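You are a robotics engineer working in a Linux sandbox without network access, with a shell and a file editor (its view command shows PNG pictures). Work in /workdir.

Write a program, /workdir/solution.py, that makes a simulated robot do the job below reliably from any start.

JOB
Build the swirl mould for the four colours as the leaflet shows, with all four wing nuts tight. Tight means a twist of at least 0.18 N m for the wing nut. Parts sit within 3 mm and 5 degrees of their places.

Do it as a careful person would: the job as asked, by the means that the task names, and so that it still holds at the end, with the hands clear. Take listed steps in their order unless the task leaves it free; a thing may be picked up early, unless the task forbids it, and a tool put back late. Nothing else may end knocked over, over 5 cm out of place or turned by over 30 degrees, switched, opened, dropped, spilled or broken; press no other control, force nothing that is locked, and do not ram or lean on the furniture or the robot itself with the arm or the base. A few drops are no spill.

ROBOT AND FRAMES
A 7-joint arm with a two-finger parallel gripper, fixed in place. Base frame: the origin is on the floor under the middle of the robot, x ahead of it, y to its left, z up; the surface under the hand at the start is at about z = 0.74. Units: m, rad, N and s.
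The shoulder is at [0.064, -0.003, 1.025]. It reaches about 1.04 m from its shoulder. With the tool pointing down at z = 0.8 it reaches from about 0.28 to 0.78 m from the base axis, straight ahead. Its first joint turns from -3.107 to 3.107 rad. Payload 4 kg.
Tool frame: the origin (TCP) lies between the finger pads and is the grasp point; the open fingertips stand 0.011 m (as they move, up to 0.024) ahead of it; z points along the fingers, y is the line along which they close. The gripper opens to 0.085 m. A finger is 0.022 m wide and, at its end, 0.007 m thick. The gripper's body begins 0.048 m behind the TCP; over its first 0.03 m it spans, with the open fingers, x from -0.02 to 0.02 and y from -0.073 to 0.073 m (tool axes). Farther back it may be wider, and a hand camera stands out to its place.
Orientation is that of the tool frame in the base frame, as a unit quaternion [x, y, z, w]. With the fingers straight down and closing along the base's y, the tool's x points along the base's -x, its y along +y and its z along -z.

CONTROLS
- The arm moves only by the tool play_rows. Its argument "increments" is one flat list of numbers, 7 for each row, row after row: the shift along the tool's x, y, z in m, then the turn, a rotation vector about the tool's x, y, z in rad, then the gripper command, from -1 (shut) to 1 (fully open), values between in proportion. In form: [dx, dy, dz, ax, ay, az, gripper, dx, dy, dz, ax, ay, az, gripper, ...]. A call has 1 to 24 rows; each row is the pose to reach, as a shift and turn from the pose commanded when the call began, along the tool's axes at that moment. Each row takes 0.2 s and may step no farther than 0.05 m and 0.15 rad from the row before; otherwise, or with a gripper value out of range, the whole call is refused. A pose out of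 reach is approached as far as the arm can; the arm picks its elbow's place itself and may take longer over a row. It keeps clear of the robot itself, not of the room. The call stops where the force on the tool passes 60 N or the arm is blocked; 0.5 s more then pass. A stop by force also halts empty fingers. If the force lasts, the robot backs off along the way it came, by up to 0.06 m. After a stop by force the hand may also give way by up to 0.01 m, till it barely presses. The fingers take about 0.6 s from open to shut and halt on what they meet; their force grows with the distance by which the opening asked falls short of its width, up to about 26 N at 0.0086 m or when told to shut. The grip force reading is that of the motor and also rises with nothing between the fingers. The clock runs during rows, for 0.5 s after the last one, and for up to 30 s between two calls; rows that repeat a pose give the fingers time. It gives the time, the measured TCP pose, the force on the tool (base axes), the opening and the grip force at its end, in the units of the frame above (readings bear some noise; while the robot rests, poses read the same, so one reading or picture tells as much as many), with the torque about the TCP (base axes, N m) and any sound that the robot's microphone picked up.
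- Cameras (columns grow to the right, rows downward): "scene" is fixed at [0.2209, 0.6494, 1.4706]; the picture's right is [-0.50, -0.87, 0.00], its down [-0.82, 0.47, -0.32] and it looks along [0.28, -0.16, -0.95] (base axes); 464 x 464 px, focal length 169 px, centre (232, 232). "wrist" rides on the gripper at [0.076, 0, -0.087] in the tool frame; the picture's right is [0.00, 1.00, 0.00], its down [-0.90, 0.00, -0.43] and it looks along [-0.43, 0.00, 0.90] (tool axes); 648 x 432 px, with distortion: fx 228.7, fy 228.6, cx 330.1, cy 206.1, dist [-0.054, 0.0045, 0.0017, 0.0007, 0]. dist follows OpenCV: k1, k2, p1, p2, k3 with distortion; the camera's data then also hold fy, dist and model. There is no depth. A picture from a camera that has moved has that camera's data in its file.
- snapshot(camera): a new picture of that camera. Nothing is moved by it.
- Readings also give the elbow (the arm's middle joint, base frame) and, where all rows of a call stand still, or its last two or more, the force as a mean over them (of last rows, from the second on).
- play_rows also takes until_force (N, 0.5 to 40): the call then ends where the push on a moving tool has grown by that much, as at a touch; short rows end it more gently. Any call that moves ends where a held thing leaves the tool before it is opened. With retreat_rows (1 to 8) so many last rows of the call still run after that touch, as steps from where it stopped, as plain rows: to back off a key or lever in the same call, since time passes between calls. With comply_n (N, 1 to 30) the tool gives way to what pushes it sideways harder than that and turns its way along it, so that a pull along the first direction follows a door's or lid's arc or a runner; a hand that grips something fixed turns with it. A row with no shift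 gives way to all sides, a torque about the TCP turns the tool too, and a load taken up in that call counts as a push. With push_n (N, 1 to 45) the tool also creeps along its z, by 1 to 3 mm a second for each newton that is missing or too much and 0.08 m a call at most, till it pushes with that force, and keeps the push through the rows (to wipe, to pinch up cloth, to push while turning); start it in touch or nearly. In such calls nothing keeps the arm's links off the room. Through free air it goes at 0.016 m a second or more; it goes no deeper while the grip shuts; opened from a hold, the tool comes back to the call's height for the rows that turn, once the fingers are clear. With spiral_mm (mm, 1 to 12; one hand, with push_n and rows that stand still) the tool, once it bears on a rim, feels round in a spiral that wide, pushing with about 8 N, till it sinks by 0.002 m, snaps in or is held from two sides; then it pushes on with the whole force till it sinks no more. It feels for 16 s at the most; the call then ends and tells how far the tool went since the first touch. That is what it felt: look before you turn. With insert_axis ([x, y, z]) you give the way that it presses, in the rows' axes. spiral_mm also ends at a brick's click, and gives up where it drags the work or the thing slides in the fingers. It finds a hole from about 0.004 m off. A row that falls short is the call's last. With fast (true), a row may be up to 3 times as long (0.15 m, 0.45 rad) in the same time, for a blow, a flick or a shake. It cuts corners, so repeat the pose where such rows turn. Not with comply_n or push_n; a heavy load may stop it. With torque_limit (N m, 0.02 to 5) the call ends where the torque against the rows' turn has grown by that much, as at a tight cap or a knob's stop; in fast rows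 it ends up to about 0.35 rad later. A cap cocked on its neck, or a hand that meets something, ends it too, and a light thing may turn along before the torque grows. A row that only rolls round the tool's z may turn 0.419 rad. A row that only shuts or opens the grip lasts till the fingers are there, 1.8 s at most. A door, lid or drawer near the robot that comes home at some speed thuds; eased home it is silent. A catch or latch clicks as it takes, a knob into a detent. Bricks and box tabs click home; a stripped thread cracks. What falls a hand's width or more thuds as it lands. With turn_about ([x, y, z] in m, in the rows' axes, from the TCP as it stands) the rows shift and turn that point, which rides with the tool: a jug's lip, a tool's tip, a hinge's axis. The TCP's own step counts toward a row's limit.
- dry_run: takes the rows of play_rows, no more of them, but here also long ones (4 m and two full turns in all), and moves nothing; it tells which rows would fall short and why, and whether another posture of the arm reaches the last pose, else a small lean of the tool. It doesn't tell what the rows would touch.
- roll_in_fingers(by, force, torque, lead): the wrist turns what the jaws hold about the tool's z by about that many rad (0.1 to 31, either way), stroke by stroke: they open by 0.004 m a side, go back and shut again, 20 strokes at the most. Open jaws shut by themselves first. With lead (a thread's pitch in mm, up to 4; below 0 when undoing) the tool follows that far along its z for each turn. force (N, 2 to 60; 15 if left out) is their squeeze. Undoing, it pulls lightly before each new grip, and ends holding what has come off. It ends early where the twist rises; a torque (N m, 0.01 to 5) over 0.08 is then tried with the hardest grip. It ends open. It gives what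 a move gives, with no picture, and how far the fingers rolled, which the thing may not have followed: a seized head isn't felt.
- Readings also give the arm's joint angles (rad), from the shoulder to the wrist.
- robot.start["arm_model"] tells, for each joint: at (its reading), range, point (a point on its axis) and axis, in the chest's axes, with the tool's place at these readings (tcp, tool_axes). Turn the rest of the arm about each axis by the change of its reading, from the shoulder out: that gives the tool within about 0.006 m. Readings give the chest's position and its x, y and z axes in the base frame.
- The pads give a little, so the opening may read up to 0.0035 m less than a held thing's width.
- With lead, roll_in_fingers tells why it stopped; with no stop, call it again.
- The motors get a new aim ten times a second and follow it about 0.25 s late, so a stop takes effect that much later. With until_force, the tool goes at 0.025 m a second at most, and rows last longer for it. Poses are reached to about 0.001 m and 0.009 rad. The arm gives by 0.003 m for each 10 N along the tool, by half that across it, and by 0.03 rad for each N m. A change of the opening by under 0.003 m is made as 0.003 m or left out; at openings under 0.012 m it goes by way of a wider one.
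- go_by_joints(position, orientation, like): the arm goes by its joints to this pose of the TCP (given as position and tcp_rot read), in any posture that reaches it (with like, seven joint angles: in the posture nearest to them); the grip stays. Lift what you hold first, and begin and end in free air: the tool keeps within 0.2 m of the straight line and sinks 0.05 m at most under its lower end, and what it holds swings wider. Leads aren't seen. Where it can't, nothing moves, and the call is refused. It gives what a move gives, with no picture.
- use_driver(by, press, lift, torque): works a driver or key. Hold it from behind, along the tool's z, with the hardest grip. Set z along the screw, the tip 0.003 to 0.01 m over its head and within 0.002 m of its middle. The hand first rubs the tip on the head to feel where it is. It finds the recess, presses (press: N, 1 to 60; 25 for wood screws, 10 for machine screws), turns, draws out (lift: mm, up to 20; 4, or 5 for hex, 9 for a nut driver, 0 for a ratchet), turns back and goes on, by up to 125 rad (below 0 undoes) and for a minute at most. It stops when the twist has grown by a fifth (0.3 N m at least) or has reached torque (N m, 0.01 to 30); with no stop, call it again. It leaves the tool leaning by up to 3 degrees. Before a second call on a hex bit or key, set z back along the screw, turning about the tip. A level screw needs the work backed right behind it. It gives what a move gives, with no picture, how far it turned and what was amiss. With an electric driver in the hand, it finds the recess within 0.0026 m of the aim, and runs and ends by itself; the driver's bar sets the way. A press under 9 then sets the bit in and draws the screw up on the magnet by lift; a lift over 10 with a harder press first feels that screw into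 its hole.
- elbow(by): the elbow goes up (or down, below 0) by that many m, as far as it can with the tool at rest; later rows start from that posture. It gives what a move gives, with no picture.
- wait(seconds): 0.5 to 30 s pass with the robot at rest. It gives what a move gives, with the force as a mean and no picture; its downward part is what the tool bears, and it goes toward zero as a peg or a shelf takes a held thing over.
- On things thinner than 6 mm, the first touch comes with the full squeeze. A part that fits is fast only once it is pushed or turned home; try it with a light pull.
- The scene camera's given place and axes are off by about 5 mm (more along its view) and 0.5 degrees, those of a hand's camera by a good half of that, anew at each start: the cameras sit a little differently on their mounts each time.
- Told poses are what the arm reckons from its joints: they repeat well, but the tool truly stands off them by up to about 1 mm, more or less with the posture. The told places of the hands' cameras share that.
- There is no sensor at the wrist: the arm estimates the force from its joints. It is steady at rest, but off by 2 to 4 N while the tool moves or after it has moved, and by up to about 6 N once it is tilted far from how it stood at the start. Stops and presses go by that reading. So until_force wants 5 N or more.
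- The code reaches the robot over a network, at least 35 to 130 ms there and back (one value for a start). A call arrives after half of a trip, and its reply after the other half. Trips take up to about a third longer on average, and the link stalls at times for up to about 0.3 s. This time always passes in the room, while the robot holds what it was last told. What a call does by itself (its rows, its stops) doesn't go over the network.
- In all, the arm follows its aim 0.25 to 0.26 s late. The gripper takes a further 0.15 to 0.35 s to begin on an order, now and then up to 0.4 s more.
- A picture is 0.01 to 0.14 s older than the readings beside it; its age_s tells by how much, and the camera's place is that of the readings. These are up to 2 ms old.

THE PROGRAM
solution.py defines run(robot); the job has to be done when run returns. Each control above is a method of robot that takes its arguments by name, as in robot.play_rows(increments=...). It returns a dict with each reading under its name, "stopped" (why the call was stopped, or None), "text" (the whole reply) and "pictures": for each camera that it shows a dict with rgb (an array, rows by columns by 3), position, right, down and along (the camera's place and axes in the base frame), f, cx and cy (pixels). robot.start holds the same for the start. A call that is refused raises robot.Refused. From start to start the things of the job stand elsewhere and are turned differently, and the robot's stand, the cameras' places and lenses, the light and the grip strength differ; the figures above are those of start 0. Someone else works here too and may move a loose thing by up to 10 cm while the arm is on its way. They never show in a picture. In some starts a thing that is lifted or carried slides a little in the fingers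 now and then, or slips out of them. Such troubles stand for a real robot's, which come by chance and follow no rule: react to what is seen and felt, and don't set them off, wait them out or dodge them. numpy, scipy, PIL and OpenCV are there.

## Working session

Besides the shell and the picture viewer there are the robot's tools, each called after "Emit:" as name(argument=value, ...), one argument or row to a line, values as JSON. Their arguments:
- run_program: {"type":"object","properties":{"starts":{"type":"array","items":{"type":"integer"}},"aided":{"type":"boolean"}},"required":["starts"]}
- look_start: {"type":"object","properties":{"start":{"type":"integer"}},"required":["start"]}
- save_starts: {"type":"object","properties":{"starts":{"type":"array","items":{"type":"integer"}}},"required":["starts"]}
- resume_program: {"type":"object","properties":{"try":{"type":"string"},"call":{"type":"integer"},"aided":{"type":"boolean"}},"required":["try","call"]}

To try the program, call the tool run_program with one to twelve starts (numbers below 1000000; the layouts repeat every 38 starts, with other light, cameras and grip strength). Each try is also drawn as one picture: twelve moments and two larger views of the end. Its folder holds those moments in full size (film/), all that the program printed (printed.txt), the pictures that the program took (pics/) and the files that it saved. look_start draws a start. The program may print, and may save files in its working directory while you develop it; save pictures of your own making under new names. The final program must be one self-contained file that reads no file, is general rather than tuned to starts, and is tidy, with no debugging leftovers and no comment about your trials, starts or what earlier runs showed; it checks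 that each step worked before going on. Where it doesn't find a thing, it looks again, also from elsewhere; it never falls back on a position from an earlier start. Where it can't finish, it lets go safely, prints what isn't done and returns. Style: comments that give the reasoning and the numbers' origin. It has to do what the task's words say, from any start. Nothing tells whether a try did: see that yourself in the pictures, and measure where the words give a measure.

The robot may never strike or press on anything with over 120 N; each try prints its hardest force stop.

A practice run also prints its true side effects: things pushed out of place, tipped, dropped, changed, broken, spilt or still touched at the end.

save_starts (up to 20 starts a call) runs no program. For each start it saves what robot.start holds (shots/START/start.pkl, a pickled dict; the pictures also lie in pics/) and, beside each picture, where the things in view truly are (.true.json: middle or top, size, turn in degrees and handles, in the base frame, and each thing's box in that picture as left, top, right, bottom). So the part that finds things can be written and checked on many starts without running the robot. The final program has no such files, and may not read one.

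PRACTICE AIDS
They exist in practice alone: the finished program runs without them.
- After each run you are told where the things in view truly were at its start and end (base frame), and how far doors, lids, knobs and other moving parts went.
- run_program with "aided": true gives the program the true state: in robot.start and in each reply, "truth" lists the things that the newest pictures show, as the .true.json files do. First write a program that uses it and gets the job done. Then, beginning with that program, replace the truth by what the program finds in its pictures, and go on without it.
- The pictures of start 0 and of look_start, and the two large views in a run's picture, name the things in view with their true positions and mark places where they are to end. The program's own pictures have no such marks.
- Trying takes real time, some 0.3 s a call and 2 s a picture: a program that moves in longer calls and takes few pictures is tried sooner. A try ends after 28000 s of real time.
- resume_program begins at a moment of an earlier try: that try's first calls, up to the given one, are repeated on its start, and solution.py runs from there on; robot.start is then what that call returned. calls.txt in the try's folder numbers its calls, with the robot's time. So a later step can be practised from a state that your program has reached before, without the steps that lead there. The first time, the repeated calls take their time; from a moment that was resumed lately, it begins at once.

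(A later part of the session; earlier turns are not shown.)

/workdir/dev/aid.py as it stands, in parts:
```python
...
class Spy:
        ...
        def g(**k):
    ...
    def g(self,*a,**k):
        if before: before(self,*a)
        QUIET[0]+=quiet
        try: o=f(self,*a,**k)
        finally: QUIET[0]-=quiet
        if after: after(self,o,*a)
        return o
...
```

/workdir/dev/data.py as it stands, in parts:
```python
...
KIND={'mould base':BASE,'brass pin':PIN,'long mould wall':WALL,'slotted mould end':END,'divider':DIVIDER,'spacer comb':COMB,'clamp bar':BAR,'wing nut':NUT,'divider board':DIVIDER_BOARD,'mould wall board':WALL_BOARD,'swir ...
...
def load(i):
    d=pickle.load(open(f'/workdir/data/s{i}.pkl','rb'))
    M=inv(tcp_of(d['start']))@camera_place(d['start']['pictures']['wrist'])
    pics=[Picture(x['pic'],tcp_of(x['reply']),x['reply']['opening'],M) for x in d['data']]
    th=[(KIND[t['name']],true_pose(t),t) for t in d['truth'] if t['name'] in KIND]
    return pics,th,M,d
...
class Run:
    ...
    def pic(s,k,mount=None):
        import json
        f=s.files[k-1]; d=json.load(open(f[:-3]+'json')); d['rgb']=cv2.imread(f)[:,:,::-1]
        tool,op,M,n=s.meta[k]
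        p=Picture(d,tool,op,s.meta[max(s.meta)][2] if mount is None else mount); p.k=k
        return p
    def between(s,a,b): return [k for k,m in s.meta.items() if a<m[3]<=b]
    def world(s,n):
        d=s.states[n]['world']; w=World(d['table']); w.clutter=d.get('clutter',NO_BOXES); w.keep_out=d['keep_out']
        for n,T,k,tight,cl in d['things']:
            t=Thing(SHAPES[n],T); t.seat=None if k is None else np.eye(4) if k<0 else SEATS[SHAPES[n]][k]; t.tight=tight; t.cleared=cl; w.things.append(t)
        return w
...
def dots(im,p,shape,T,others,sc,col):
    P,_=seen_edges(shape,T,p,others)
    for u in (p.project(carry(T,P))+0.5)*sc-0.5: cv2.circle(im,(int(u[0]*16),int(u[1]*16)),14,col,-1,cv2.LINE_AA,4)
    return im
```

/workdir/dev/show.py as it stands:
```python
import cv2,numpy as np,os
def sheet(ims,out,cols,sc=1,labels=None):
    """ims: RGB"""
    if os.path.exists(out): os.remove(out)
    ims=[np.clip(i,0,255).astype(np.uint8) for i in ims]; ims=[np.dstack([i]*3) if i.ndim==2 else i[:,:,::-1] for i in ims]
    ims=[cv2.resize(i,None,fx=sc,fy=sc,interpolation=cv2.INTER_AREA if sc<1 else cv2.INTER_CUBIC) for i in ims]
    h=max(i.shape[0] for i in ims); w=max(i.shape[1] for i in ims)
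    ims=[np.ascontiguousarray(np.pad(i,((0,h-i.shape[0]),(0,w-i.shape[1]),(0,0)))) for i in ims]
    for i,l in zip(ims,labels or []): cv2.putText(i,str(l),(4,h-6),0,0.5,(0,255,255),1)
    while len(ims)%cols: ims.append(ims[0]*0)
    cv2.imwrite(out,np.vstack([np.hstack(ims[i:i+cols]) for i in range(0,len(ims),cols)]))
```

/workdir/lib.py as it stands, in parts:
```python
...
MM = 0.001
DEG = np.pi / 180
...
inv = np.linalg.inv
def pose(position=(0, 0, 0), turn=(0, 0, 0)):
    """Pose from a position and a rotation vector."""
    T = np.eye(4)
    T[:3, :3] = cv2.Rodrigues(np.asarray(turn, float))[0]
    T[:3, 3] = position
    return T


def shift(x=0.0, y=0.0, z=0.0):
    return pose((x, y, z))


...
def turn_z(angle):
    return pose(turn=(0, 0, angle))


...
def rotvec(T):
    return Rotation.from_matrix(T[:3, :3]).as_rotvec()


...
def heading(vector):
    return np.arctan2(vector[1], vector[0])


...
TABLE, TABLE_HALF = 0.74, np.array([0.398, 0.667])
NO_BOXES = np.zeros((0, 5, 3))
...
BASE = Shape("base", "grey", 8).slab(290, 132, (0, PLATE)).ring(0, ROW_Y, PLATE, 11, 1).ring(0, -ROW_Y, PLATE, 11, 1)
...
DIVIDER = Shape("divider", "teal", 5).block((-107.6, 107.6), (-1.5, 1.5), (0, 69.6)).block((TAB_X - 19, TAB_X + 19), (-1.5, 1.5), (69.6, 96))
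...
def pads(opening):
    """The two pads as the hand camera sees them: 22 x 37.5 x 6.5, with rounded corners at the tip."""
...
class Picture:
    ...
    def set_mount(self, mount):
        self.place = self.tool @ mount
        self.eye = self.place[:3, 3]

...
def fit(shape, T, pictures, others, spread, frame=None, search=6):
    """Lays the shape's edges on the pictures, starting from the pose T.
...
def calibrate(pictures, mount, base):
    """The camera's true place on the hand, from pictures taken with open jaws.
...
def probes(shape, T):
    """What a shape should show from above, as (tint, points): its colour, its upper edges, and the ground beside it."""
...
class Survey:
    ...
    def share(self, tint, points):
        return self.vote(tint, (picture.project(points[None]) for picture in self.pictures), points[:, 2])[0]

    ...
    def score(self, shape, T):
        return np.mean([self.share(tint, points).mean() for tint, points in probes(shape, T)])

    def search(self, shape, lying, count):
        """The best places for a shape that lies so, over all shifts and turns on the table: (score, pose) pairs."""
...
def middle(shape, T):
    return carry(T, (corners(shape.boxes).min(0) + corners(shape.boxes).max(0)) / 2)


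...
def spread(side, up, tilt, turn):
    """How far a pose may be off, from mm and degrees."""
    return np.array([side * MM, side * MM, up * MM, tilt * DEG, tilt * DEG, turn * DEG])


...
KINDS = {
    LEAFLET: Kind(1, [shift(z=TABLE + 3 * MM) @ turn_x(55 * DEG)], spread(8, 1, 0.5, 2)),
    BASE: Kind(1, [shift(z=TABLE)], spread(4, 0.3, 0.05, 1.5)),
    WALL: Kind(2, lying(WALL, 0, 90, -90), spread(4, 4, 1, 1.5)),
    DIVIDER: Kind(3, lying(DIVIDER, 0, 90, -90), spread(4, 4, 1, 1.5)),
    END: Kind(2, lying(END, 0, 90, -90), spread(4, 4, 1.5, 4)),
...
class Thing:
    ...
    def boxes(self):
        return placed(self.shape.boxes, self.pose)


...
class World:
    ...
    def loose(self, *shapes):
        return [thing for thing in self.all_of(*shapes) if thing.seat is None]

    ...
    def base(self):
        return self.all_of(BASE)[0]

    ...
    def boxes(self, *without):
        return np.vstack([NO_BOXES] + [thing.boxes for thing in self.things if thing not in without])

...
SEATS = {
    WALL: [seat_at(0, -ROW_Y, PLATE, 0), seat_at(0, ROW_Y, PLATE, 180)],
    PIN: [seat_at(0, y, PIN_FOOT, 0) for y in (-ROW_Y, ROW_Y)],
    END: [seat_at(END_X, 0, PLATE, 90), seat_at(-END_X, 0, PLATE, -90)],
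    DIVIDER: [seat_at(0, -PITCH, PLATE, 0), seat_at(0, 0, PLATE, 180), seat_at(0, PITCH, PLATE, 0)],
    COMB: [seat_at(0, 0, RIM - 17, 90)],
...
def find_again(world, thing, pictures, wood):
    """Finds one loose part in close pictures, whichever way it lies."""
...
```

```bash
cd /workdir/dev; cat > /tmp/a.py <<'E'
import sys; sys.path.insert(0,'/workdir/dev')
from data import *
r=Run('032_start107')
ims=[]
for k0 in (106,131):
    f=[f for f in r.fits if f['k']==k0 and f['shape'] is DIVIDER][0]
    print(np.round(f['out'],3))
    for k in f['ks']:
        p=r.pic(k); im=p.rgb.clip(0,255).astype(np.uint8).copy()
        ims.append(dots(im,p,DIVIDER,f['out'],f['others'],1,(255,0,0)))
for run in ('032_start107','032_start125','032_start87','032_start111','032_start77','032_start93'):
    q=Run(run); M0=q.meta[1][2]; M=q.meta[max(q.meta)][2]; D=inv(M0)@M; print(run,np.round(D[:3,3]/MM,1),np.round(rotvec(D)/DEG,2), np.round(M[:3,3]/MM,1))
sheet([ims[i] for i in (0,3,1,4,2,5)],'/workdir/v.png',2)
E
OMP_NUM_THREADS=1 python /tmp/a.py
```

```text
[[ 0.697 -0.684  0.216  0.73 ]
 [ 0.717  0.666 -0.205  0.119]
 [-0.003  0.297  0.955  0.748]
 [ 0.     0.     0.     1.   ]]
[[ 0.697 -0.711  0.093  0.786]
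 [ 0.717  0.691 -0.088  0.051]
 [-0.001  0.128  0.992  0.745]
 [ 0.     0.     0.     1.   ]]
032_start107 [ 1.8  0.5 -3. ] [-0.05 -0.28  0.05] [ 76.8   1.2 -88.8]
032_start125 [ 0.3  0.3 -2.1] [ 0.07  0.04 -0.25] [ 77.2   0.2 -88.2]
032_start87 [-0.5  2.  -1.4] [0.19 0.05 0.06] [ 75.   -0.4 -88.4]
032_start111 [ 3.3  0.2 -3.4] [ 0.05 -0.27 -0.11] [ 77.7   3.1 -89.6]
032_start77 [ 1.5  3.5 -2.3] [ 0.13 -0.33  0.05] [ 74.4   1.  -89.7]
032_start93 [-4.8 -0.3  0.3] [ 0.03 -0.09 -0.25] [ 76.7  -5.1 -85.7]
```

View /workdir/v.png

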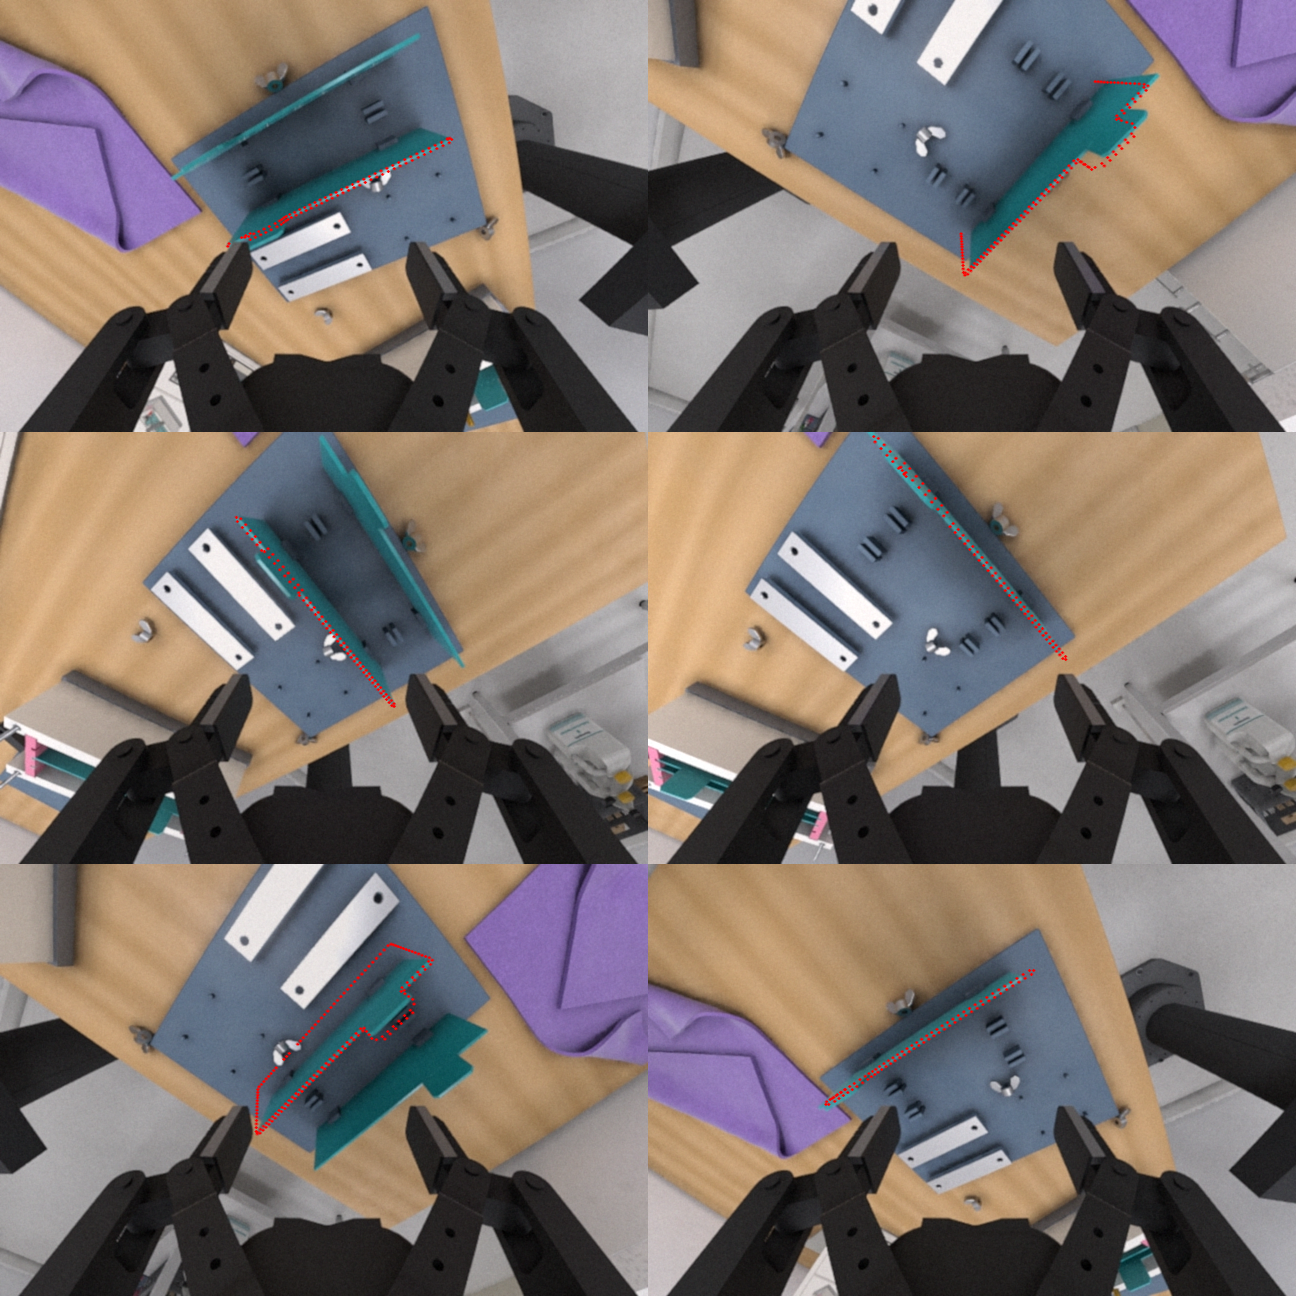

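```bash
cd /workdir; grep -h '=== holds' runs/03[02]_*/log.txt | python -c "
import sys,re
from collections import defaultdict
n=defaultdict(int)
for l in sys.stdin:
    m=re.search(r'holds (\w+) \d+ err=\[(.*)\] tilt (\d+)/(\d+)',l)
    if not m: continue
    e=eval(m[2]); a,b=int(m[3]),int(m[4]); n[m[1]]+=1
    dt=min(abs(a-b),abs(180-a-b))
    if max(map(abs,e))>2.6 or dt>2: print(l.strip())
print(dict(n))"
cd dev; cat > /tmp/a.py <<'E'
import sys; sys.path.insert(0,'/workdir/dev')
from data import *
r=Run('032_start107')
_s=lib.sighting
def sg(survey,shape,T,others,play):
    o=_s(survey,shape,T,others,play); f=fit(shape,o.pose,survey.pictures,others,play,search=0)
    print(f"{o.merit:.2f} s={f.support:.2f} n={f.count} sc={survey.score(shape,o.pose):.2f}",[round(float(survey.share(t,p).mean()),2) for t,p in probes(shape,o.pose)],np.round(middle(shape,o.pose),4),round(np.degrees(np.arccos(o.pose[2,2]))))
    return o
lib.sighting=sg
for k0 in (106,131):
    n=max(n for n in r.states if n<r.meta[k0][3]); w=r.world(n)
    f=[f for f in r.fits if f['k']==k0 and f['shape'] is DIVIDER][0]
    t=min(w.loose(DIVIDER),key=lambda t:np.linalg.norm(middle(DIVIDER,t.pose)-middle(DIVIDER,f['out'])))
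    print('hint',middle(DIVIDER,t.pose),t.pose[2,2])
    find_again(w,t,[r.pic(k) for k in f['ks']],r.states[n]['wood'])
E
OMP_NUM_THREADS=1 python /tmp/a.py
```

```text
=== holds nut 8 err=[250.7, 96.4, -64.0] tilt 0/138 yaw 168.0/28.8
=== holds nut 0 err=[250.7, 96.4, -64.0] tilt 0/138 yaw 168.0/28.8
=== holds nut 0 err=[270.3, 120.4, -90.3] tilt 0/138 yaw 168.0/28.7
=== holds nut 0 err=[270.3, 120.4, -90.3] tilt 0/138 yaw 168.0/28.7
=== holds nut 4 err=[256.2, 102.4, -69.3] tilt 0/143 yaw 168.0/27.9
=== holds nut 0 err=[261.8, 110.0, -82.4] tilt 0/139 yaw 168.0/-151.0
=== holds nut 0 err=[261.8, 110.0, -82.4] tilt 0/139 yaw 168.0/-151.0
=== holds nut 130 err=[-0.8, -1.4, 0.3] tilt 90/98 yaw 117.0/118.1
=== holds nut 28 err=[-1.3, -0.3, 0.3] tilt 90/93 yaw -47.0/-46.2
=== holds divider 91 err=[-4.7, -0.0, 0.2] tilt 0/7 yaw -134.0/-134.2
=== holds divider 85 err=[-5.8, 3.9, -1.4] tilt 0/17 yaw 46.0/45.8
=== holds divider 75 err=[-10.4, -5.2, -3.7] tilt 0/7 yaw 46.0/45.8
=== holds nut 24 err=[-2.2, 0.7, 0.3] tilt 90/94 yaw 42.0/42.4
=== holds nut 78 err=[0.7, -1.4, 0.3] tilt 90/94 yaw 179.0/-0.6
{'nut': 87, 'wall': 31, 'pin': 24, 'end': 24, 'divider': 37, 'comb': 22, 'bar': 28}
hint [0.744 0.104 0.796] 0.9999999999999999
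0.00 s=0.94 n=359 sc=0.61 [0.87, 0.59, 0.38] [0.745 0.105 0.793] 0
0.00 s=0.94 n=359 sc=0.61 [0.87, 0.59, 0.38] [0.745 0.105 0.793] 0
0.00 s=0.67 n=365 sc=0.53 [0.81, 0.42, 0.36] [0.745 0.104 0.793] 0
0.00 s=0.48 n=343 sc=0.56 [0.8, 0.5, 0.37] [0.76  0.12  0.793] 0
0.00 s=0.41 n=357 sc=0.50 [0.77, 0.41, 0.33] [0.758 0.118 0.793] 0
0.00 s=0.53 n=360 sc=0.53 [0.8, 0.47, 0.31] [0.732 0.091 0.793] 0
0.00 s=0.40 n=359 sc=0.49 [0.71, 0.37, 0.38] [0.727 0.086 0.793] 0
0.00 s=0.39 n=336 sc=0.50 [0.67, 0.41, 0.43] [0.775 0.135 0.793] 0
0.00 s=0.36 n=347 sc=0.50 [0.71, 0.37, 0.4] [0.773 0.134 0.793] 0
0.00 s=0.94 n=359 sc=0.61 [0.87, 0.59, 0.38] [0.745 0.105 0.793] 0
0.00 s=0.94 n=359 sc=0.61 [0.87, 0.59, 0.38] [0.745 0.105 0.793] 0
0.00 s=0.94 n=359 sc=0.61 [0.87, 0.59, 0.38] [0.745 0.105 0.793] 0
0.00 s=0.94 n=359 sc=0.61 [0.87, 0.59, 0.38] [0.745 0.105 0.793] 0
0.00 s=0.84 n=342 sc=0.57 [0.82, 0.5, 0.38] [0.745 0.105 0.767] 180
0.00 s=0.84 n=342 sc=0.55 [0.81, 0.51, 0.34] [0.745 0.105 0.767] 180
0.00 s=0.84 n=342 sc=0.55 [0.81, 0.51, 0.34] [0.745 0.105 0.767] 180
0.00 s=0.84 n=342 sc=0.57 [0.82, 0.5, 0.38] [0.745 0.105 0.767] 180
0.00 s=0.84 n=342 sc=0.57 [0.82, 0.5, 0.38] [0.745 0.105 0.767] 180
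0.00 s=0.94 n=359 sc=0.61 [0.87, 0.59, 0.38] [0.745 0.105 0.793] 0
0.00 s=0.84 n=342 sc=0.55 [0.81, 0.51, 0.34] [0.745 0.105 0.767] 180
0.00 s=0.84 n=342 sc=0.57 [0.82, 0.5, 0.38] [0.745 0.105 0.767] 180
0.00 s=0.84 n=342 sc=0.57 [0.82, 0.5, 0.38] [0.745 0.105 0.767] 180
0.00 s=0.67 n=365 sc=0.53 [0.81, 0.42, 0.36] [0.745 0.104 0.793] 0
0.81 s=0.31 n=416 sc=0.50 [0.78, 0.41, 0.3] [0.744 0.104 0.777] 169
0.88 s=0.37 n=400 sc=0.52 [0.82, 0.42, 0.32] [0.741 0.102 0.777] 170
0.76 s=0.27 n=441 sc=0.50 [0.76, 0.39, 0.34] [0.744 0.102 0.782] 166
0.59 s=0.15 n=399 sc=0.43 [0.69, 0.25, 0.36] [0.742 0.099 0.808] 159
0.67 s=0.24 n=377 sc=0.44 [0.67, 0.28, 0.38] [0.74  0.099 0.809] 157
0.53 s=0.13 n=396 sc=0.40 [0.63, 0.28, 0.29] [0.76  0.098 0.851] 47
0.52 s=0.16 n=317 sc=0.36 [0.64, 0.26, 0.19] [0.786 0.122 0.854] 94
0.50 s=0.14 n=306 sc=0.36 [0.65, 0.27, 0.17] [0.785 0.12  0.854] 94
0.61 s=0.22 n=277 sc=0.37 [0.61, 0.3, 0.21] [0.775 0.107 0.858] 85
0.54 s=0.17 n=318 sc=0.37 [0.6, 0.27, 0.26] [0.75  0.085 0.854] 95
0.49 s=0.16 n=301 sc=0.32 [0.54, 0.26, 0.17] [0.784 0.117 0.854] 92
0.56 s=0.20 n=328 sc=0.36 [0.55, 0.23, 0.3] [0.759 0.094 0.845] 115
0.55 s=0.18 n=281 sc=0.37 [0.58, 0.25, 0.26] [0.775 0.107 0.856] 84
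0.55 s=0.18 n=320 sc=0.37 [0.59, 0.29, 0.23] [0.769 0.104 0.858] 81
0.59 s=0.20 n=260 sc=0.39 [0.63, 0.3, 0.26] [0.772 0.105 0.852] 91
0.50 s=0.13 n=328 sc=0.37 [0.59, 0.25, 0.27] [0.763 0.1   0.858] 83
0.50 s=0.15 n=348 sc=0.35 [0.53, 0.25, 0.26] [0.776 0.114 0.858] 66
0.53 s=0.20 n=312 sc=0.35 [0.59, 0.24, 0.22] [0.777 0.106 0.86 ] 68
0.51 s=0.16 n=281 sc=0.36 [0.6, 0.28, 0.21] [0.778 0.116 0.854] 88
0.42 s=0.11 n=277 sc=0.31 [0.32, 0.22, 0.39] [0.823 0.231 0.808] 165
0.46 s=0.13 n=317 sc=0.32 [0.27, 0.29, 0.39] [0.863 0.176 0.849] 132
0.50 s=0.20 n=242 sc=0.30 [0.24, 0.28, 0.37] [0.615 0.019 0.844] 130
0.43 s=0.14 n=352 sc=0.30 [0.23, 0.2, 0.48] [0.769 0.234 0.808] 17
0.43 s=0.17 n=228 sc=0.28 [0.21, 0.27, 0.36] [0.617 0.025 0.845] 47
0.42 s=0.11 n=196 sc=0.30 [0.28, 0.28, 0.33] [ 0.692 -0.025  0.827] 149
0.44 s=0.13 n=193 sc=0.34 [0.24, 0.27, 0.5] [0.788 0.24  0.848] 39
0.00 s=0.47 n=389 sc=0.53 [0.81, 0.45, 0.32] [0.741 0.099 0.772] 173
0.96 s=0.43 n=432 sc=0.53 [0.8, 0.43, 0.37] [0.739 0.096 0.8  ] 8
0.00 s=0.37 n=411 sc=0.49 [0.77, 0.37, 0.32] [0.738 0.096 0.797] 9
0.00 s=0.54 n=409 sc=0.54 [0.81, 0.46, 0.35] [0.741 0.1   0.771] 176
0.00 s=0.94 n=359 sc=0.61 [0.87, 0.59, 0.38] [0.745 0.105 0.793] 0
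0.00 s=0.94 n=359 sc=0.61 [0.87, 0.59, 0.38] [0.745 0.105 0.793] 0
0.00 s=0.94 n=359 sc=0.61 [0.87, 0.59, 0.38] [0.745 0.105 0.793] 0
0.00 s=0.94 n=359 sc=0.61 [0.87, 0.59, 0.38] [0.745 0.105 0.793] 0
0.00 s=0.94 n=359 sc=0.61 [0.87, 0.59, 0.38] [0.745 0.105 0.793] 0
0.00 s=0.94 n=359 sc=0.61 [0.87, 0.59, 0.38] [0.745 0.105 0.793] 0
1.12 s=0.65 n=363 sc=0.57 [0.81, 0.54, 0.37] [0.743 0.107 0.793] 9
1.16 s=0.67 n=350 sc=0.58 [0.82, 0.55, 0.35] [0.743 0.106 0.793] 7
1.06 s=0.63 n=350 sc=0.55 [0.81, 0.52, 0.32] [0.74  0.103 0.793] 7
1.21 s=0.56 n=389 sc=0.55 [0.69, 0.52, 0.46] [0.74  0.108 0.794] 16
0.00 s=0.84 n=342 sc=0.55 [0.81, 0.51, 0.34] [0.745 0.105 0.767] 180
0.00 s=0.84 n=342 sc=0.57 [0.82, 0.5, 0.38] [0.745 0.105 0.767] 180
0.95 s=0.47 n=391 sc=0.46 [0.5, 0.44, 0.43] [0.732 0.102 0.794] 21
0.65 s=0.21 n=358 sc=0.45 [0.68, 0.28, 0.39] [0.739 0.099 0.807] 158
0.78 s=0.29 n=449 sc=0.48 [0.75, 0.33, 0.36] [0.74  0.094 0.791] 174
0.81 s=0.28 n=386 sc=0.48 [0.68, 0.39, 0.36] [0.733 0.104 0.786] 157
0.00 s=0.48 n=418 sc=0.52 [0.81, 0.44, 0.33] [0.746 0.103 0.774] 175
0.87 s=0.35 n=426 sc=0.51 [0.8, 0.38, 0.35] [0.736 0.095 0.782] 165
0.71 s=0.18 n=409 sc=0.46 [0.73, 0.29, 0.37] [0.739 0.099 0.801] 160
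0.76 s=0.29 n=442 sc=0.46 [0.74, 0.32, 0.32] [0.731 0.085 0.79 ] 173
0.71 s=0.27 n=455 sc=0.45 [0.71, 0.32, 0.32] [0.731 0.084 0.794] 170
0.82 s=0.36 n=328 sc=0.46 [0.52, 0.39, 0.47] [0.739 0.101 0.815] 26
0.61 s=0.19 n=401 sc=0.40 [0.52, 0.3, 0.4] [0.759 0.103 0.845] 47
0.64 s=0.24 n=304 sc=0.38 [0.6, 0.26, 0.26] [0.768 0.1   0.853] 84
0.55 s=0.17 n=320 sc=0.37 [0.55, 0.27, 0.28] [0.768 0.097 0.857] 80
0.56 s=0.17 n=301 sc=0.38 [0.6, 0.28, 0.25] [0.769 0.105 0.856] 86
0.56 s=0.20 n=311 sc=0.37 [0.59, 0.28, 0.25] [0.772 0.102 0.856] 81
0.57 s=0.19 n=324 sc=0.38 [0.59, 0.3, 0.26] [0.771 0.104 0.859] 81
0.53 s=0.17 n=355 sc=0.37 [0.6, 0.28, 0.25] [0.767 0.102 0.857] 54
0.53 s=0.17 n=305 sc=0.37 [0.59, 0.28, 0.25] [0.766 0.102 0.854] 89
0.51 s=0.16 n=319 sc=0.36 [0.53, 0.27, 0.26] [0.761 0.092 0.846] 121
0.48 s=0.13 n=285 sc=0.35 [0.65, 0.24, 0.18] [0.77  0.106 0.858] 62
0.50 s=0.14 n=315 sc=0.34 [0.54, 0.26, 0.24] [0.762 0.094 0.844] 123
0.50 s=0.17 n=329 sc=0.34 [0.54, 0.25, 0.22] [0.76  0.093 0.854] 110
0.55 s=0.19 n=299 sc=0.34 [0.48, 0.3, 0.22] [0.755 0.085 0.851] 96
0.52 s=0.15 n=352 sc=0.38 [0.59, 0.31, 0.24] [0.791 0.128 0.844] 130
0.51 s=0.16 n=367 sc=0.36 [0.54, 0.29, 0.25] [0.753 0.089 0.853] 106
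0.53 s=0.17 n=261 sc=0.34 [0.29, 0.2, 0.51] [0.8   0.229 0.8  ] 10
0.00 s=0.09 n=409 sc=0.31 [0.22, 0.18, 0.53] [0.783 0.232 0.786] 21
0.50 s=0.20 n=241 sc=0.32 [0.32, 0.26, 0.38] [ 0.67  -0.025  0.799] 162
1.18 s=0.54 n=397 sc=0.53 [0.58, 0.51, 0.49] [0.741 0.111 0.794] 21
0.00 s=0.45 n=371 sc=0.48 [0.53, 0.48, 0.42] [0.732 0.116 0.77 ] 159
0.00 s=0.46 n=371 sc=0.51 [0.54, 0.46, 0.54] [0.733 0.115 0.773] 159
1.07 s=0.46 n=402 sc=0.50 [0.53, 0.46, 0.51] [0.742 0.112 0.794] 21
hint [0.799 0.052 0.792] 0.9999887393220875
0.00 s=0.86 n=319 sc=0.55 [0.78, 0.48, 0.38] [0.799 0.052 0.792] 0
0.00 s=0.86 n=319 sc=0.55 [0.78, 0.48, 0.38] [0.799 0.052 0.792] 0
0.00 s=0.61 n=319 sc=0.50 [0.76, 0.38, 0.36] [0.799 0.051 0.792] 0
0.00 s=0.44 n=347 sc=0.49 [0.71, 0.35, 0.39] [0.787 0.038 0.792] 1
0.00 s=0.56 n=326 sc=0.52 [0.75, 0.41, 0.39] [0.789 0.041 0.792] 0
0.00 s=0.48 n=320 sc=0.48 [0.66, 0.37, 0.42] [0.769 0.021 0.792] 1
0.00 s=0.43 n=321 sc=0.49 [0.7, 0.35, 0.4] [0.773 0.024 0.792] 1
0.00 s=0.54 n=311 sc=0.50 [0.74, 0.42, 0.34] [0.812 0.066 0.792] 1
0.00 s=0.45 n=308 sc=0.46 [0.74, 0.36, 0.26] [0.812 0.066 0.792] 2
0.00 s=0.60 n=321 sc=0.50 [0.75, 0.38, 0.36] [0.799 0.051 0.792] 0
0.00 s=0.86 n=319 sc=0.55 [0.78, 0.48, 0.38] [0.799 0.052 0.792] 0
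0.00 s=0.60 n=321 sc=0.50 [0.75, 0.38, 0.36] [0.799 0.051 0.792] 0
0.00 s=0.61 n=321 sc=0.50 [0.75, 0.38, 0.36] [0.799 0.051 0.792] 0
0.00 s=0.76 n=302 sc=0.53 [0.76, 0.44, 0.39] [0.799 0.051 0.766] 180
0.00 s=0.61 n=321 sc=0.50 [0.75, 0.38, 0.36] [0.799 0.051 0.792] 0
0.00 s=0.86 n=319 sc=0.55 [0.78, 0.48, 0.38] [0.799 0.052 0.792] 0
0.00 s=0.86 n=319 sc=0.55 [0.78, 0.48, 0.38] [0.799 0.052 0.792] 0
0.00 s=0.60 n=321 sc=0.50 [0.75, 0.38, 0.36] [0.799 0.052 0.792] 0
0.00 s=0.76 n=302 sc=0.53 [0.76, 0.44, 0.38] [0.799 0.051 0.766] 180
0.00 s=0.86 n=319 sc=0.55 [0.78, 0.48, 0.39] [0.799 0.052 0.792] 0
0.00 s=0.76 n=302 sc=0.52 [0.77, 0.43, 0.36] [0.799 0.052 0.766] 180
0.00 s=0.86 n=319 sc=0.55 [0.78, 0.48, 0.38] [0.799 0.052 0.792] 0
0.00 s=0.86 n=320 sc=0.55 [0.78, 0.48, 0.38] [0.799 0.052 0.792] 0
0.00 s=0.86 n=319 sc=0.55 [0.79, 0.48, 0.38] [0.799 0.052 0.792] 0
0.00 s=0.59 n=333 sc=0.54 [0.76, 0.42, 0.43] [0.792 0.044 0.793] 1
0.95 s=0.45 n=361 sc=0.51 [0.63, 0.38, 0.52] [0.786 0.042 0.795] 10
0.74 s=0.31 n=327 sc=0.44 [0.66, 0.31, 0.36] [0.809 0.061 0.794] 174
0.78 s=0.31 n=334 sc=0.46 [0.67, 0.31, 0.39] [0.799 0.052 0.796] 174
0.00 s=0.38 n=326 sc=0.50 [0.65, 0.36, 0.49] [0.78  0.037 0.792] 14
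0.77 s=0.30 n=350 sc=0.49 [0.66, 0.33, 0.5] [0.805 0.062 0.791] 171
0.60 s=0.19 n=253 sc=0.39 [0.5, 0.3, 0.37] [0.801 0.048 0.859] 62
0.62 s=0.22 n=240 sc=0.40 [0.5, 0.31, 0.39] [0.8   0.048 0.853] 50
0.53 s=0.13 n=217 sc=0.39 [0.54, 0.28, 0.35] [0.819 0.067 0.857] 88
0.63 s=0.22 n=242 sc=0.42 [0.52, 0.33, 0.4] [0.802 0.048 0.855] 57
0.53 s=0.13 n=233 sc=0.39 [0.46, 0.29, 0.41] [0.816 0.066 0.86 ] 86
0.56 s=0.18 n=211 sc=0.40 [0.46, 0.33, 0.41] [0.811 0.059 0.866] 73
0.56 s=0.20 n=224 sc=0.40 [0.5, 0.33, 0.36] [0.815 0.066 0.856] 96
0.55 s=0.18 n=228 sc=0.38 [0.52, 0.27, 0.35] [0.814 0.062 0.858] 88
0.60 s=0.19 n=252 sc=0.43 [0.51, 0.38, 0.4] [0.8   0.048 0.857] 96
0.56 s=0.16 n=224 sc=0.40 [0.52, 0.32, 0.36] [0.794 0.039 0.859] 86
0.51 s=0.14 n=199 sc=0.39 [0.47, 0.31, 0.4] [0.807 0.053 0.862] 107
0.53 s=0.16 n=223 sc=0.40 [0.46, 0.3, 0.43] [0.782 0.027 0.861] 82
0.64 s=0.25 n=287 sc=0.39 [0.5, 0.3, 0.37] [0.821 0.071 0.85 ] 126
0.56 s=0.22 n=168 sc=0.33 [0.34, 0.31, 0.33] [0.882 0.173 0.83 ] 158
0.43 s=0.16 n=266 sc=0.29 [0.2, 0.24, 0.42] [0.924 0.179 0.813] 10
0.44 s=0.11 n=282 sc=0.32 [0.29, 0.26, 0.41] [ 0.712 -0.07   0.81 ] 162
0.40 s=0.11 n=265 sc=0.29 [0.24, 0.22, 0.4] [ 0.675 -0.071  0.807] 168
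0.33 s=0.10 n=220 sc=0.25 [0.18, 0.25, 0.31] [0.928 0.144 0.838] 31
0.39 s=0.16 n=307 sc=0.26 [0.17, 0.25, 0.35] [ 0.733 -0.076  0.851] 43
0.97 s=0.45 n=336 sc=0.52 [0.67, 0.38, 0.51] [0.788 0.043 0.796] 8
0.00 s=0.59 n=309 sc=0.50 [0.68, 0.4, 0.43] [0.787 0.048 0.767] 173
0.00 s=0.63 n=292 sc=0.56 [0.79, 0.42, 0.48] [0.788 0.045 0.766] 176
0.96 s=0.47 n=318 sc=0.51 [0.74, 0.36, 0.43] [0.788 0.042 0.793] 5
0.00 s=0.86 n=319 sc=0.55 [0.78, 0.48, 0.38] [0.799 0.052 0.792] 0
0.00 s=0.85 n=320 sc=0.55 [0.78, 0.48, 0.38] [0.799 0.052 0.792] 0
0.00 s=0.60 n=321 sc=0.50 [0.75, 0.38, 0.36] [0.799 0.051 0.792] 0
0.76 s=0.29 n=329 sc=0.48 [0.68, 0.33, 0.44] [0.81  0.065 0.79 ] 172
0.76 s=0.27 n=378 sc=0.45 [0.68, 0.31, 0.35] [0.813 0.067 0.794] 176
0.78 s=0.32 n=336 sc=0.48 [0.65, 0.32, 0.46] [0.814 0.07  0.792] 170
0.74 s=0.32 n=329 sc=0.44 [0.66, 0.32, 0.33] [0.816 0.068 0.789] 174
0.80 s=0.31 n=391 sc=0.48 [0.63, 0.32, 0.49] [0.812 0.07  0.79 ] 170
0.80 s=0.30 n=366 sc=0.49 [0.64, 0.33, 0.5] [0.807 0.064 0.791] 170
0.76 s=0.32 n=326 sc=0.44 [0.64, 0.32, 0.35] [0.812 0.064 0.791] 173
0.77 s=0.30 n=327 sc=0.46 [0.67, 0.33, 0.37] [0.808 0.059 0.791] 173
0.78 s=0.28 n=333 sc=0.49 [0.67, 0.32, 0.46] [0.811 0.068 0.791] 171
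0.79 s=0.32 n=328 sc=0.48 [0.68, 0.32, 0.43] [0.813 0.068 0.79 ] 172
0.00 s=0.60 n=321 sc=0.50 [0.75, 0.38, 0.36] [0.799 0.051 0.792] 0
0.73 s=0.28 n=399 sc=0.45 [0.59, 0.31, 0.45] [0.777 0.033 0.794] 171
0.70 s=0.28 n=329 sc=0.42 [0.51, 0.3, 0.46] [0.812 0.073 0.795] 172
0.00 s=0.75 n=316 sc=0.52 [0.75, 0.43, 0.38] [0.799 0.052 0.767] 179
0.79 s=0.30 n=328 sc=0.49 [0.7, 0.33, 0.43] [0.802 0.055 0.792] 172
0.75 s=0.29 n=348 sc=0.45 [0.61, 0.31, 0.44] [0.773 0.028 0.794] 172
0.77 s=0.30 n=335 sc=0.46 [0.67, 0.31, 0.39] [0.778 0.031 0.794] 174
0.81 s=0.33 n=330 sc=0.49 [0.7, 0.33, 0.43] [0.799 0.051 0.793] 173
0.74 s=0.29 n=334 sc=0.46 [0.67, 0.31, 0.41] [0.776 0.029 0.793] 175
0.52 s=0.13 n=220 sc=0.40 [0.56, 0.26, 0.37] [0.815 0.064 0.858] 92
0.56 s=0.22 n=233 sc=0.37 [0.54, 0.3, 0.26] [0.801 0.048 0.855] 96
0.59 s=0.19 n=232 sc=0.39 [0.5, 0.28, 0.38] [0.795 0.041 0.861] 61
0.59 s=0.17 n=230 sc=0.42 [0.54, 0.34, 0.38] [0.796 0.042 0.86 ] 86
0.52 s=0.15 n=216 sc=0.38 [0.55, 0.29, 0.31] [0.819 0.068 0.856] 89
0.61 s=0.22 n=254 sc=0.40 [0.47, 0.3, 0.42] [0.794 0.042 0.859] 56
0.65 s=0.25 n=256 sc=0.39 [0.51, 0.35, 0.29] [0.8   0.046 0.852] 94
0.56 s=0.15 n=215 sc=0.40 [0.46, 0.34, 0.4] [0.821 0.07  0.861] 89
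0.58 s=0.17 n=256 sc=0.42 [0.53, 0.33, 0.4] [0.802 0.05  0.856] 93
0.60 s=0.21 n=202 sc=0.40 [0.5, 0.35, 0.36] [0.806 0.052 0.867] 73
0.49 s=0.11 n=227 sc=0.37 [0.53, 0.27, 0.3] [0.799 0.043 0.859] 83
0.58 s=0.18 n=256 sc=0.36 [0.5, 0.28, 0.29] [0.796 0.044 0.853] 90
0.63 s=0.19 n=247 sc=0.44 [0.52, 0.34, 0.45] [0.764 0.008 0.857] 102
0.59 s=0.20 n=198 sc=0.38 [0.52, 0.3, 0.31] [0.806 0.05  0.855] 95
0.63 s=0.19 n=244 sc=0.44 [0.51, 0.36, 0.46] [0.764 0.008 0.858] 101
0.56 s=0.16 n=202 sc=0.41 [0.53, 0.28, 0.42] [0.811 0.059 0.854] 111
0.64 s=0.24 n=232 sc=0.41 [0.54, 0.33, 0.37] [0.77  0.01  0.855] 106
0.53 s=0.19 n=211 sc=0.33 [0.32, 0.3, 0.39] [0.873 0.177 0.794] 180
1.06 s=0.52 n=369 sc=0.53 [0.66, 0.41, 0.52] [0.789 0.046 0.793] 9
0.00 s=0.63 n=292 sc=0.53 [0.77, 0.42, 0.39] [0.788 0.046 0.766] 176
0.00 s=0.65 n=291 sc=0.56 [0.8, 0.42, 0.46] [0.791 0.048 0.766] 176
0.00 s=0.51 n=304 sc=0.51 [0.73, 0.37, 0.44] [0.787 0.041 0.792] 4
```

```bash
cd /workdir/dev; cat > t_z.py <<'E'
import sys,glob,os; sys.path.insert(0,'/workdir/dev')
from data import *
for d in sorted(glob.glob('/workdir/runs/03[0-9]_*')):
    try: r=Run(os.path.basename(d))
    except Exception as e: continue
    E=[]
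    for f in r.fits:
        if f['search']==3 and len(f['ks'])==3:
            sh=f['shape']; m=middle(sh,f['out'])
            c=[np.array(t['centre']) for k in f['ks'] for t in r.truth[k] if KIND.get(t['name']) is sh]
            if c:
                e=min((m-x for x in c),key=np.linalg.norm)
                if np.linalg.norm(e)<0.007: E.append(e/MM)
    if E:
        E=np.array(E); D=inv(r.meta[1][2])@r.meta[max(r.meta)][2]
        print(d[-12:],len(E),'mean',E.mean(0).round(1),'zrange',E[:,2].min().round(1),E[:,2].max().round(1),np.round(D[:3,3]/MM,1),np.round(rotvec(D)/DEG,2))
E
OMP_NUM_THREADS=1 python t_z.py
```

```text
030_start104 20 mean [ 0.2 -0.3  0.6] zrange -0.9 1.3 [-0.2  1.4  0.6] [ 0.24  0.04 -0.12]
030_start111 22 mean [ 0.1 -0.   0.1] zrange -0.8 1.4 [ 3.3  0.1 -3.4] [ 0.03 -0.3  -0.12]
/030_start76 19 mean [ 0.  -0.8  0.3] zrange -0.5 1.5 [-3.3  1.5 -1.8] [-0.13  0.2   0.41]
/030_start79 20 mean [ 0.5 -0.1  0.7] zrange -0.2 1.8 [2.6 1.6 0.3] [-0.02  0.09 -0.09]
/030_start81 18 mean [0.8 0.3 0.8] zrange -0.1 1.9 [ 1.  -0.8 -0.4] [ 0.23 -0.01  0.25]
/030_start90 23 mean [-0.4 -0.3  0.1] zrange -0.8 1.1 [ 2.5 -0.8  2.6] [-0.26  0.18  0.05]
/030_start95 19 mean [-0.1 -0.3  0. ] zrange -0.9 1.4 [-1.7  2.7  2.2] [ 0.18  0.27 -0.28]
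032_start107 18 mean [-1.3 -1.  -2. ] zrange -2.9 -0.8 [ 1.8  0.5 -3. ] [-0.05 -0.28  0.05]
032_start111 19 mean [0.1 0.  0.2] zrange -1.1 1.2 [ 3.3  0.2 -3.4] [ 0.05 -0.27 -0.11]
032_start125 7 mean [-0.1 -0.2  0.2] zrange -0.2 0.7 [ 0.3  0.3 -2.1] [ 0.07  0.04 -0.25]
/032_start77 21 mean [0.2 0.  0.3] zrange -0.2 1.2 [ 1.5  3.5 -2.3] [ 0.13 -0.33  0.05]
/032_start87 19 mean [-0.1 -0.2  0.2] zrange -0.6 1.3 [-0.5  2.  -1.4] [0.19 0.05 0.06]
/032_start93 18 mean [0.3 0.1 0.5] zrange -0.4 1.3 [-4.8 -0.3  0.3] [ 0.03 -0.09 -0.25]
```

```bash
cd /workdir/dev; cat > /tmp/a.py <<'E'
import sys; sys.path.insert(0,'/workdir/dev')
from data import *
for name in ('032_start107','032_start111','032_start77'):
    r=Run(name); n=sorted(r.states)[2]; w=r.world(n); ks=r.between(0,n)[1:13]
    M=r.meta[max(r.meta)][2]; pics=[r.pic(k) for k in ks]
    tr=[t for k in ks for t in r.truth[k] if t['name']=='mould base'][0]
    print(name,ks,'base',w.base.pose[:3,3],tr['centre'],heading(w.base.pose[:3,0])/DEG,tr['yaw'])
    sh=pads(np.mean([p.opening for p in pics]))
    out=[]
    for p in pics:
        f=fit(sh,p.tool,[p],NO_BOXES,spread(1,1,0.01,0.01),search=0); g=fit(BASE,w.base.pose,[p],w.boxes(w.base),spread(2,0.01,0.01,0.3),search=0)
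        out.append(f"{p.opening} pads {f.support:.2f} {((inv(p.tool)@f.pose)[:3,3]/MM).round(1)} base n={g.count} {g.support:.2f} {((g.pose-w.base.pose)[:2,3]/MM).round(1)}")
    print('\n'.join(out[::1 if name.endswith('107') else 4]))
    E=[]
    for t in w.loose(*SEATS):
        c=[np.array(x['centre']) for k in ks for x in r.truth[k] if KIND.get(x['name']) is t.shape]
        f=fit(t.shape,t.pose,pics,w.boxes(t),KINDS[t.shape].spread,search=0)
        E.append(min((middle(t.shape,f.pose)-x for x in c),key=np.linalg.norm)/MM)
    print('survey err',np.median(E,0),np.std(E,0))
E
OMP_NUM_THREADS=1 python /tmp/a.py; grep -m1 -n 'go_by_joints' ../runs/032_start107/log.txt | cut -c1-900; head -12 ../runs/032_start107/calls.txt | cut -c1-200
```

```text
032_start107 [2, 3, 4, 5, 6, 7, 8, 9, 10, 11, 12, 13] base [0.477 0.351 0.74 ] [0.52, 0.395, 0.796] 63.35120389505792 64.0
0.0852 pads 0.64 [ 0. -0. -0.] base n=174 0.07 [ 0.2 -0. ]
0.0852 pads 0.66 [-0. -0. -0.] base n=225 0.09 [ 0.  -0.6]
0.0852 pads 0.62 [ 0.  0. -0.] base n=207 0.02 [-0.4  0.1]
0.0852 pads 0.67 [ 0.  0. -0.] base n=129 0.07 [0.3 0.1]
0.0852 pads 0.66 [ 0. -0.  0.] base n=0 0.00 [0. 0.]
0.0852 pads 0.65 [ 0. -0. -0.] base n=0 0.00 [0. 0.]
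0.0852 pads 0.65 [-0.   0.   0.1] base n=58 0.17 [-1.4  0.9]
0.0852 pads 0.64 [-0.  -0.  -0.1] base n=122 0.20 [0.9 0.1]
0.0852 pads 0.63 [-0. -0. -0.] base n=195 0.04 [ 0.3 -0.4]
0.0852 pads 0.63 [ 0.  -0.  -0.1] base n=161 0.02 [ 0.6 -0.1]
0.0852 pads 0.65 [-0.  0. -0.] base n=87 0.01 [ 0.9 -0. ]
0.0852 pads 0.62 [ 0.  0. -0.] base n=0 0.00 [0. 0.]
survey err [-1.622 -1.352 -1.396] [ 13.22  113.559   3.644]
032_start111 [2, 3, 4, 5, 6, 7, 8, 9, 10, 11, 12, 13] base [0.469 0.379 0.74 ] [0.47, 0.38, 0.796] -158.26739899521098 22.0
0.0851 pads 0.70 [0. 0. 0.] base n=151 0.87 [0.6 0.6]
0.0851 pads 0.65 [ 0.  0. -0.] base n=46 0.72 [0.7 1.7]
0.0851 pads 0.74 [-0. -0.  0.] base n=224 0.87 [0.1 1.2]
survey err [ 0.166  0.08  -0.544] [19.861 32.638  0.773]
032_start77 [2, 3, 4, 5, 6, 7, 8, 9, 10, 11, 12, 13] base [0.504 0.521 0.74 ] [0.504, 0.521, 0.796] 139.9074936968556 -40.0
0.0853 pads 0.63 [-0. -0. -0.] base n=106 0.96 [0.5 0.4]
0.0853 pads 0.63 [-0. -0.  0.] base n=0 0.00 [0. 0.]
0.0853 pads 0.66 [ 0. -0. -0.] base n=296 0.81 [-0.1  0. ]
survey err [ 0.063  0.078 -0.105] [0.416 0.589 0.564]
6:#4 go_by_joints 0 {'position': [0.39979084105475926, -0.011924107316665926, 1.05], 'like': [-0.035078097204658716, 0.0887853890293051, 0.0, 1.7546821587435173, -5.29183600563368e-17, 1.298125105816971, -2.0], 'orientation': [-0.525461360737528, 0.8508174647783538, 5.2097544244973854e-17, -3.217522867514132e-17]} t=21.0 p=[0.3998, -0.0118, 1.0503] F=[-0.4, 0.3, 0.1] M=[-0.07, 0.08, 0.15] op=0.0852 ff=0.2 j3=0.084  
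1 2.0 s elbow
2 4.8 s play_rows
3 5.7 s elbow
4 21.0 s go_by_joints
5 22.4 s play_rows
6 22.4 s snapshot
7 22.5 s snapshot
8 26.4 s play_rows
9 26.4 s snapshot
10 28.8 s play_rows
11 28.9 s snapshot
12 31.3 s play_rows
```

```bash
cd /workdir/dev; cat > /tmp/a.py <<'E'
import sys; sys.path.insert(0,'/workdir/dev')
from data import *
name='032_start107'
r=Run(name); n=min(n for n in r.states if r.states[n]['tag']=='step'); w=r.world(n); ks=r.between(0,n)[1:13]
M=r.meta[max(r.meta)][2]; M0=r.meta[1][2]; pics=[r.pic(k) for k in ks]
print('base',w.base.pose[:3,3],heading(w.base.pose[:3,0])/DEG)
def report(M):
    for p in pics: p.set_mount(M)
    D=inv(M0)@M; print(np.round(D[:3,3]/MM,1),np.round(rotvec(D)/DEG,2))
    b=fit(BASE,w.base.pose,pics,NO_BOXES,spread(3,3,0.5,1)); print(' base',b.pose[:3,3].round(4),b.support.round(2),(rotvec(b.pose)/DEG).round(2))
    print(' ',[(g.count,round(float(g.support),2),((g.pose-b.pose)[:2,3]/MM).round(1).tolist()) for g in (fit(BASE,b.pose,[p],w.boxes(w.base),spread(2,0.01,0.01,0.3),search=0) for p in pics) if g.count])
    E=[]
    for t in w.loose(*SEATS):
        c=[np.array(x['centre']) for k in ks for x in r.truth[k] if KIND.get(x['name']) is t.shape]
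        f=fit(t.shape,t.pose,pics,w.boxes(t),KINDS[t.shape].spread,search=0)
        E.append(min((middle(t.shape,f.pose)-x for x in c),key=np.linalg.norm)/MM)
    print(' survey err',np.median(E,0),np.std(E,0))
report(M)
M2=calibrate(pics,M,w.base.pose); report(M2)
M2=calibrate(pics,M0,shift(0.520,0.395,TABLE)@turn_z(64*DEG)); report(M2)
import json
print([json.load(open(r.files[k-1][:-3]+'json')).get('age_s') for k in ks])
E
OMP_NUM_THREADS=1 python /tmp/a.py; cat ../runs/032_start107/pics/*001_wrist.json 2>/dev/null | head -c 600; ls ../runs/032_start107/pics | head -5
```

```text
base [0.519 0.394 0.739] 64.25762918782281
[ 1.8  0.5 -3. ] [-0.05 -0.28  0.05]
 base [0.518 0.393 0.739] 0.8 [-0.28  0.33 64.24]
  [(158, 0.84, [-0.0, 0.6]), (210, 0.73, [-0.2, -0.5]), (270, 0.88, [-0.2, 0.4]), (198, 0.71, [0.3, -0.2]), (59, 0.92, [0.8, -0.4]), (164, 0.82, [0.5, -0.5]), (268, 0.83, [0.6, -0.2]), (232, 0.91, [-0.5, -0.6]), (75, 0.81, [0.5, 0.6])]
 survey err [-1.441 -1.405 -1.41 ] [ 12.86  110.214   3.562]
[ 1.8  0.5 -3. ] [-0.03 -0.27  0.07]
 base [0.518 0.393 0.738] 0.8 [-0.29  0.34 64.22]
  [(158, 0.85, [0.0, 0.6]), (210, 0.73, [-0.2, -0.6]), (270, 0.88, [-0.2, 0.3]), (198, 0.72, [0.4, -0.3]), (59, 0.9, [0.7, -0.4]), (163, 0.83, [0.5, -0.5]), (268, 0.83, [0.6, -0.1]), (232, 0.91, [-0.6, -0.5]), (75, 0.8, [0.5, 0.7])]
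 survey err [-1.306 -1.403 -1.575] [ 12.814 110.204   3.601]
[ 1.8  0.5 -3. ] [-0.05 -0.28  0.06]
 base [0.518 0.393 0.739] 0.79 [-0.31  0.33 64.24]
  [(158, 0.84, [0.0, 0.6]), (210, 0.72, [-0.2, -0.5]), (270, 0.89, [-0.2, 0.4]), (198, 0.71, [0.3, -0.2]), (59, 0.9, [0.8, -0.4]), (163, 0.82, [0.6, -0.5]), (268, 0.84, [0.6, -0.2]), (232, 0.91, [-0.5, -0.6]), (75, 0.8, [0.5, 0.6])]
 survey err [-1.436 -1.408 -1.411] [ 12.853 110.226   3.552]
[0.026, 0.047, 0.032, 0.035, 0.024, 0.041, 0.03, 0.018, 0.03, 0.028, 0.037, 0.025]
000_scene.json
000_scene.png
000_wrist.json
000_wrist.png
008_scene.json
```

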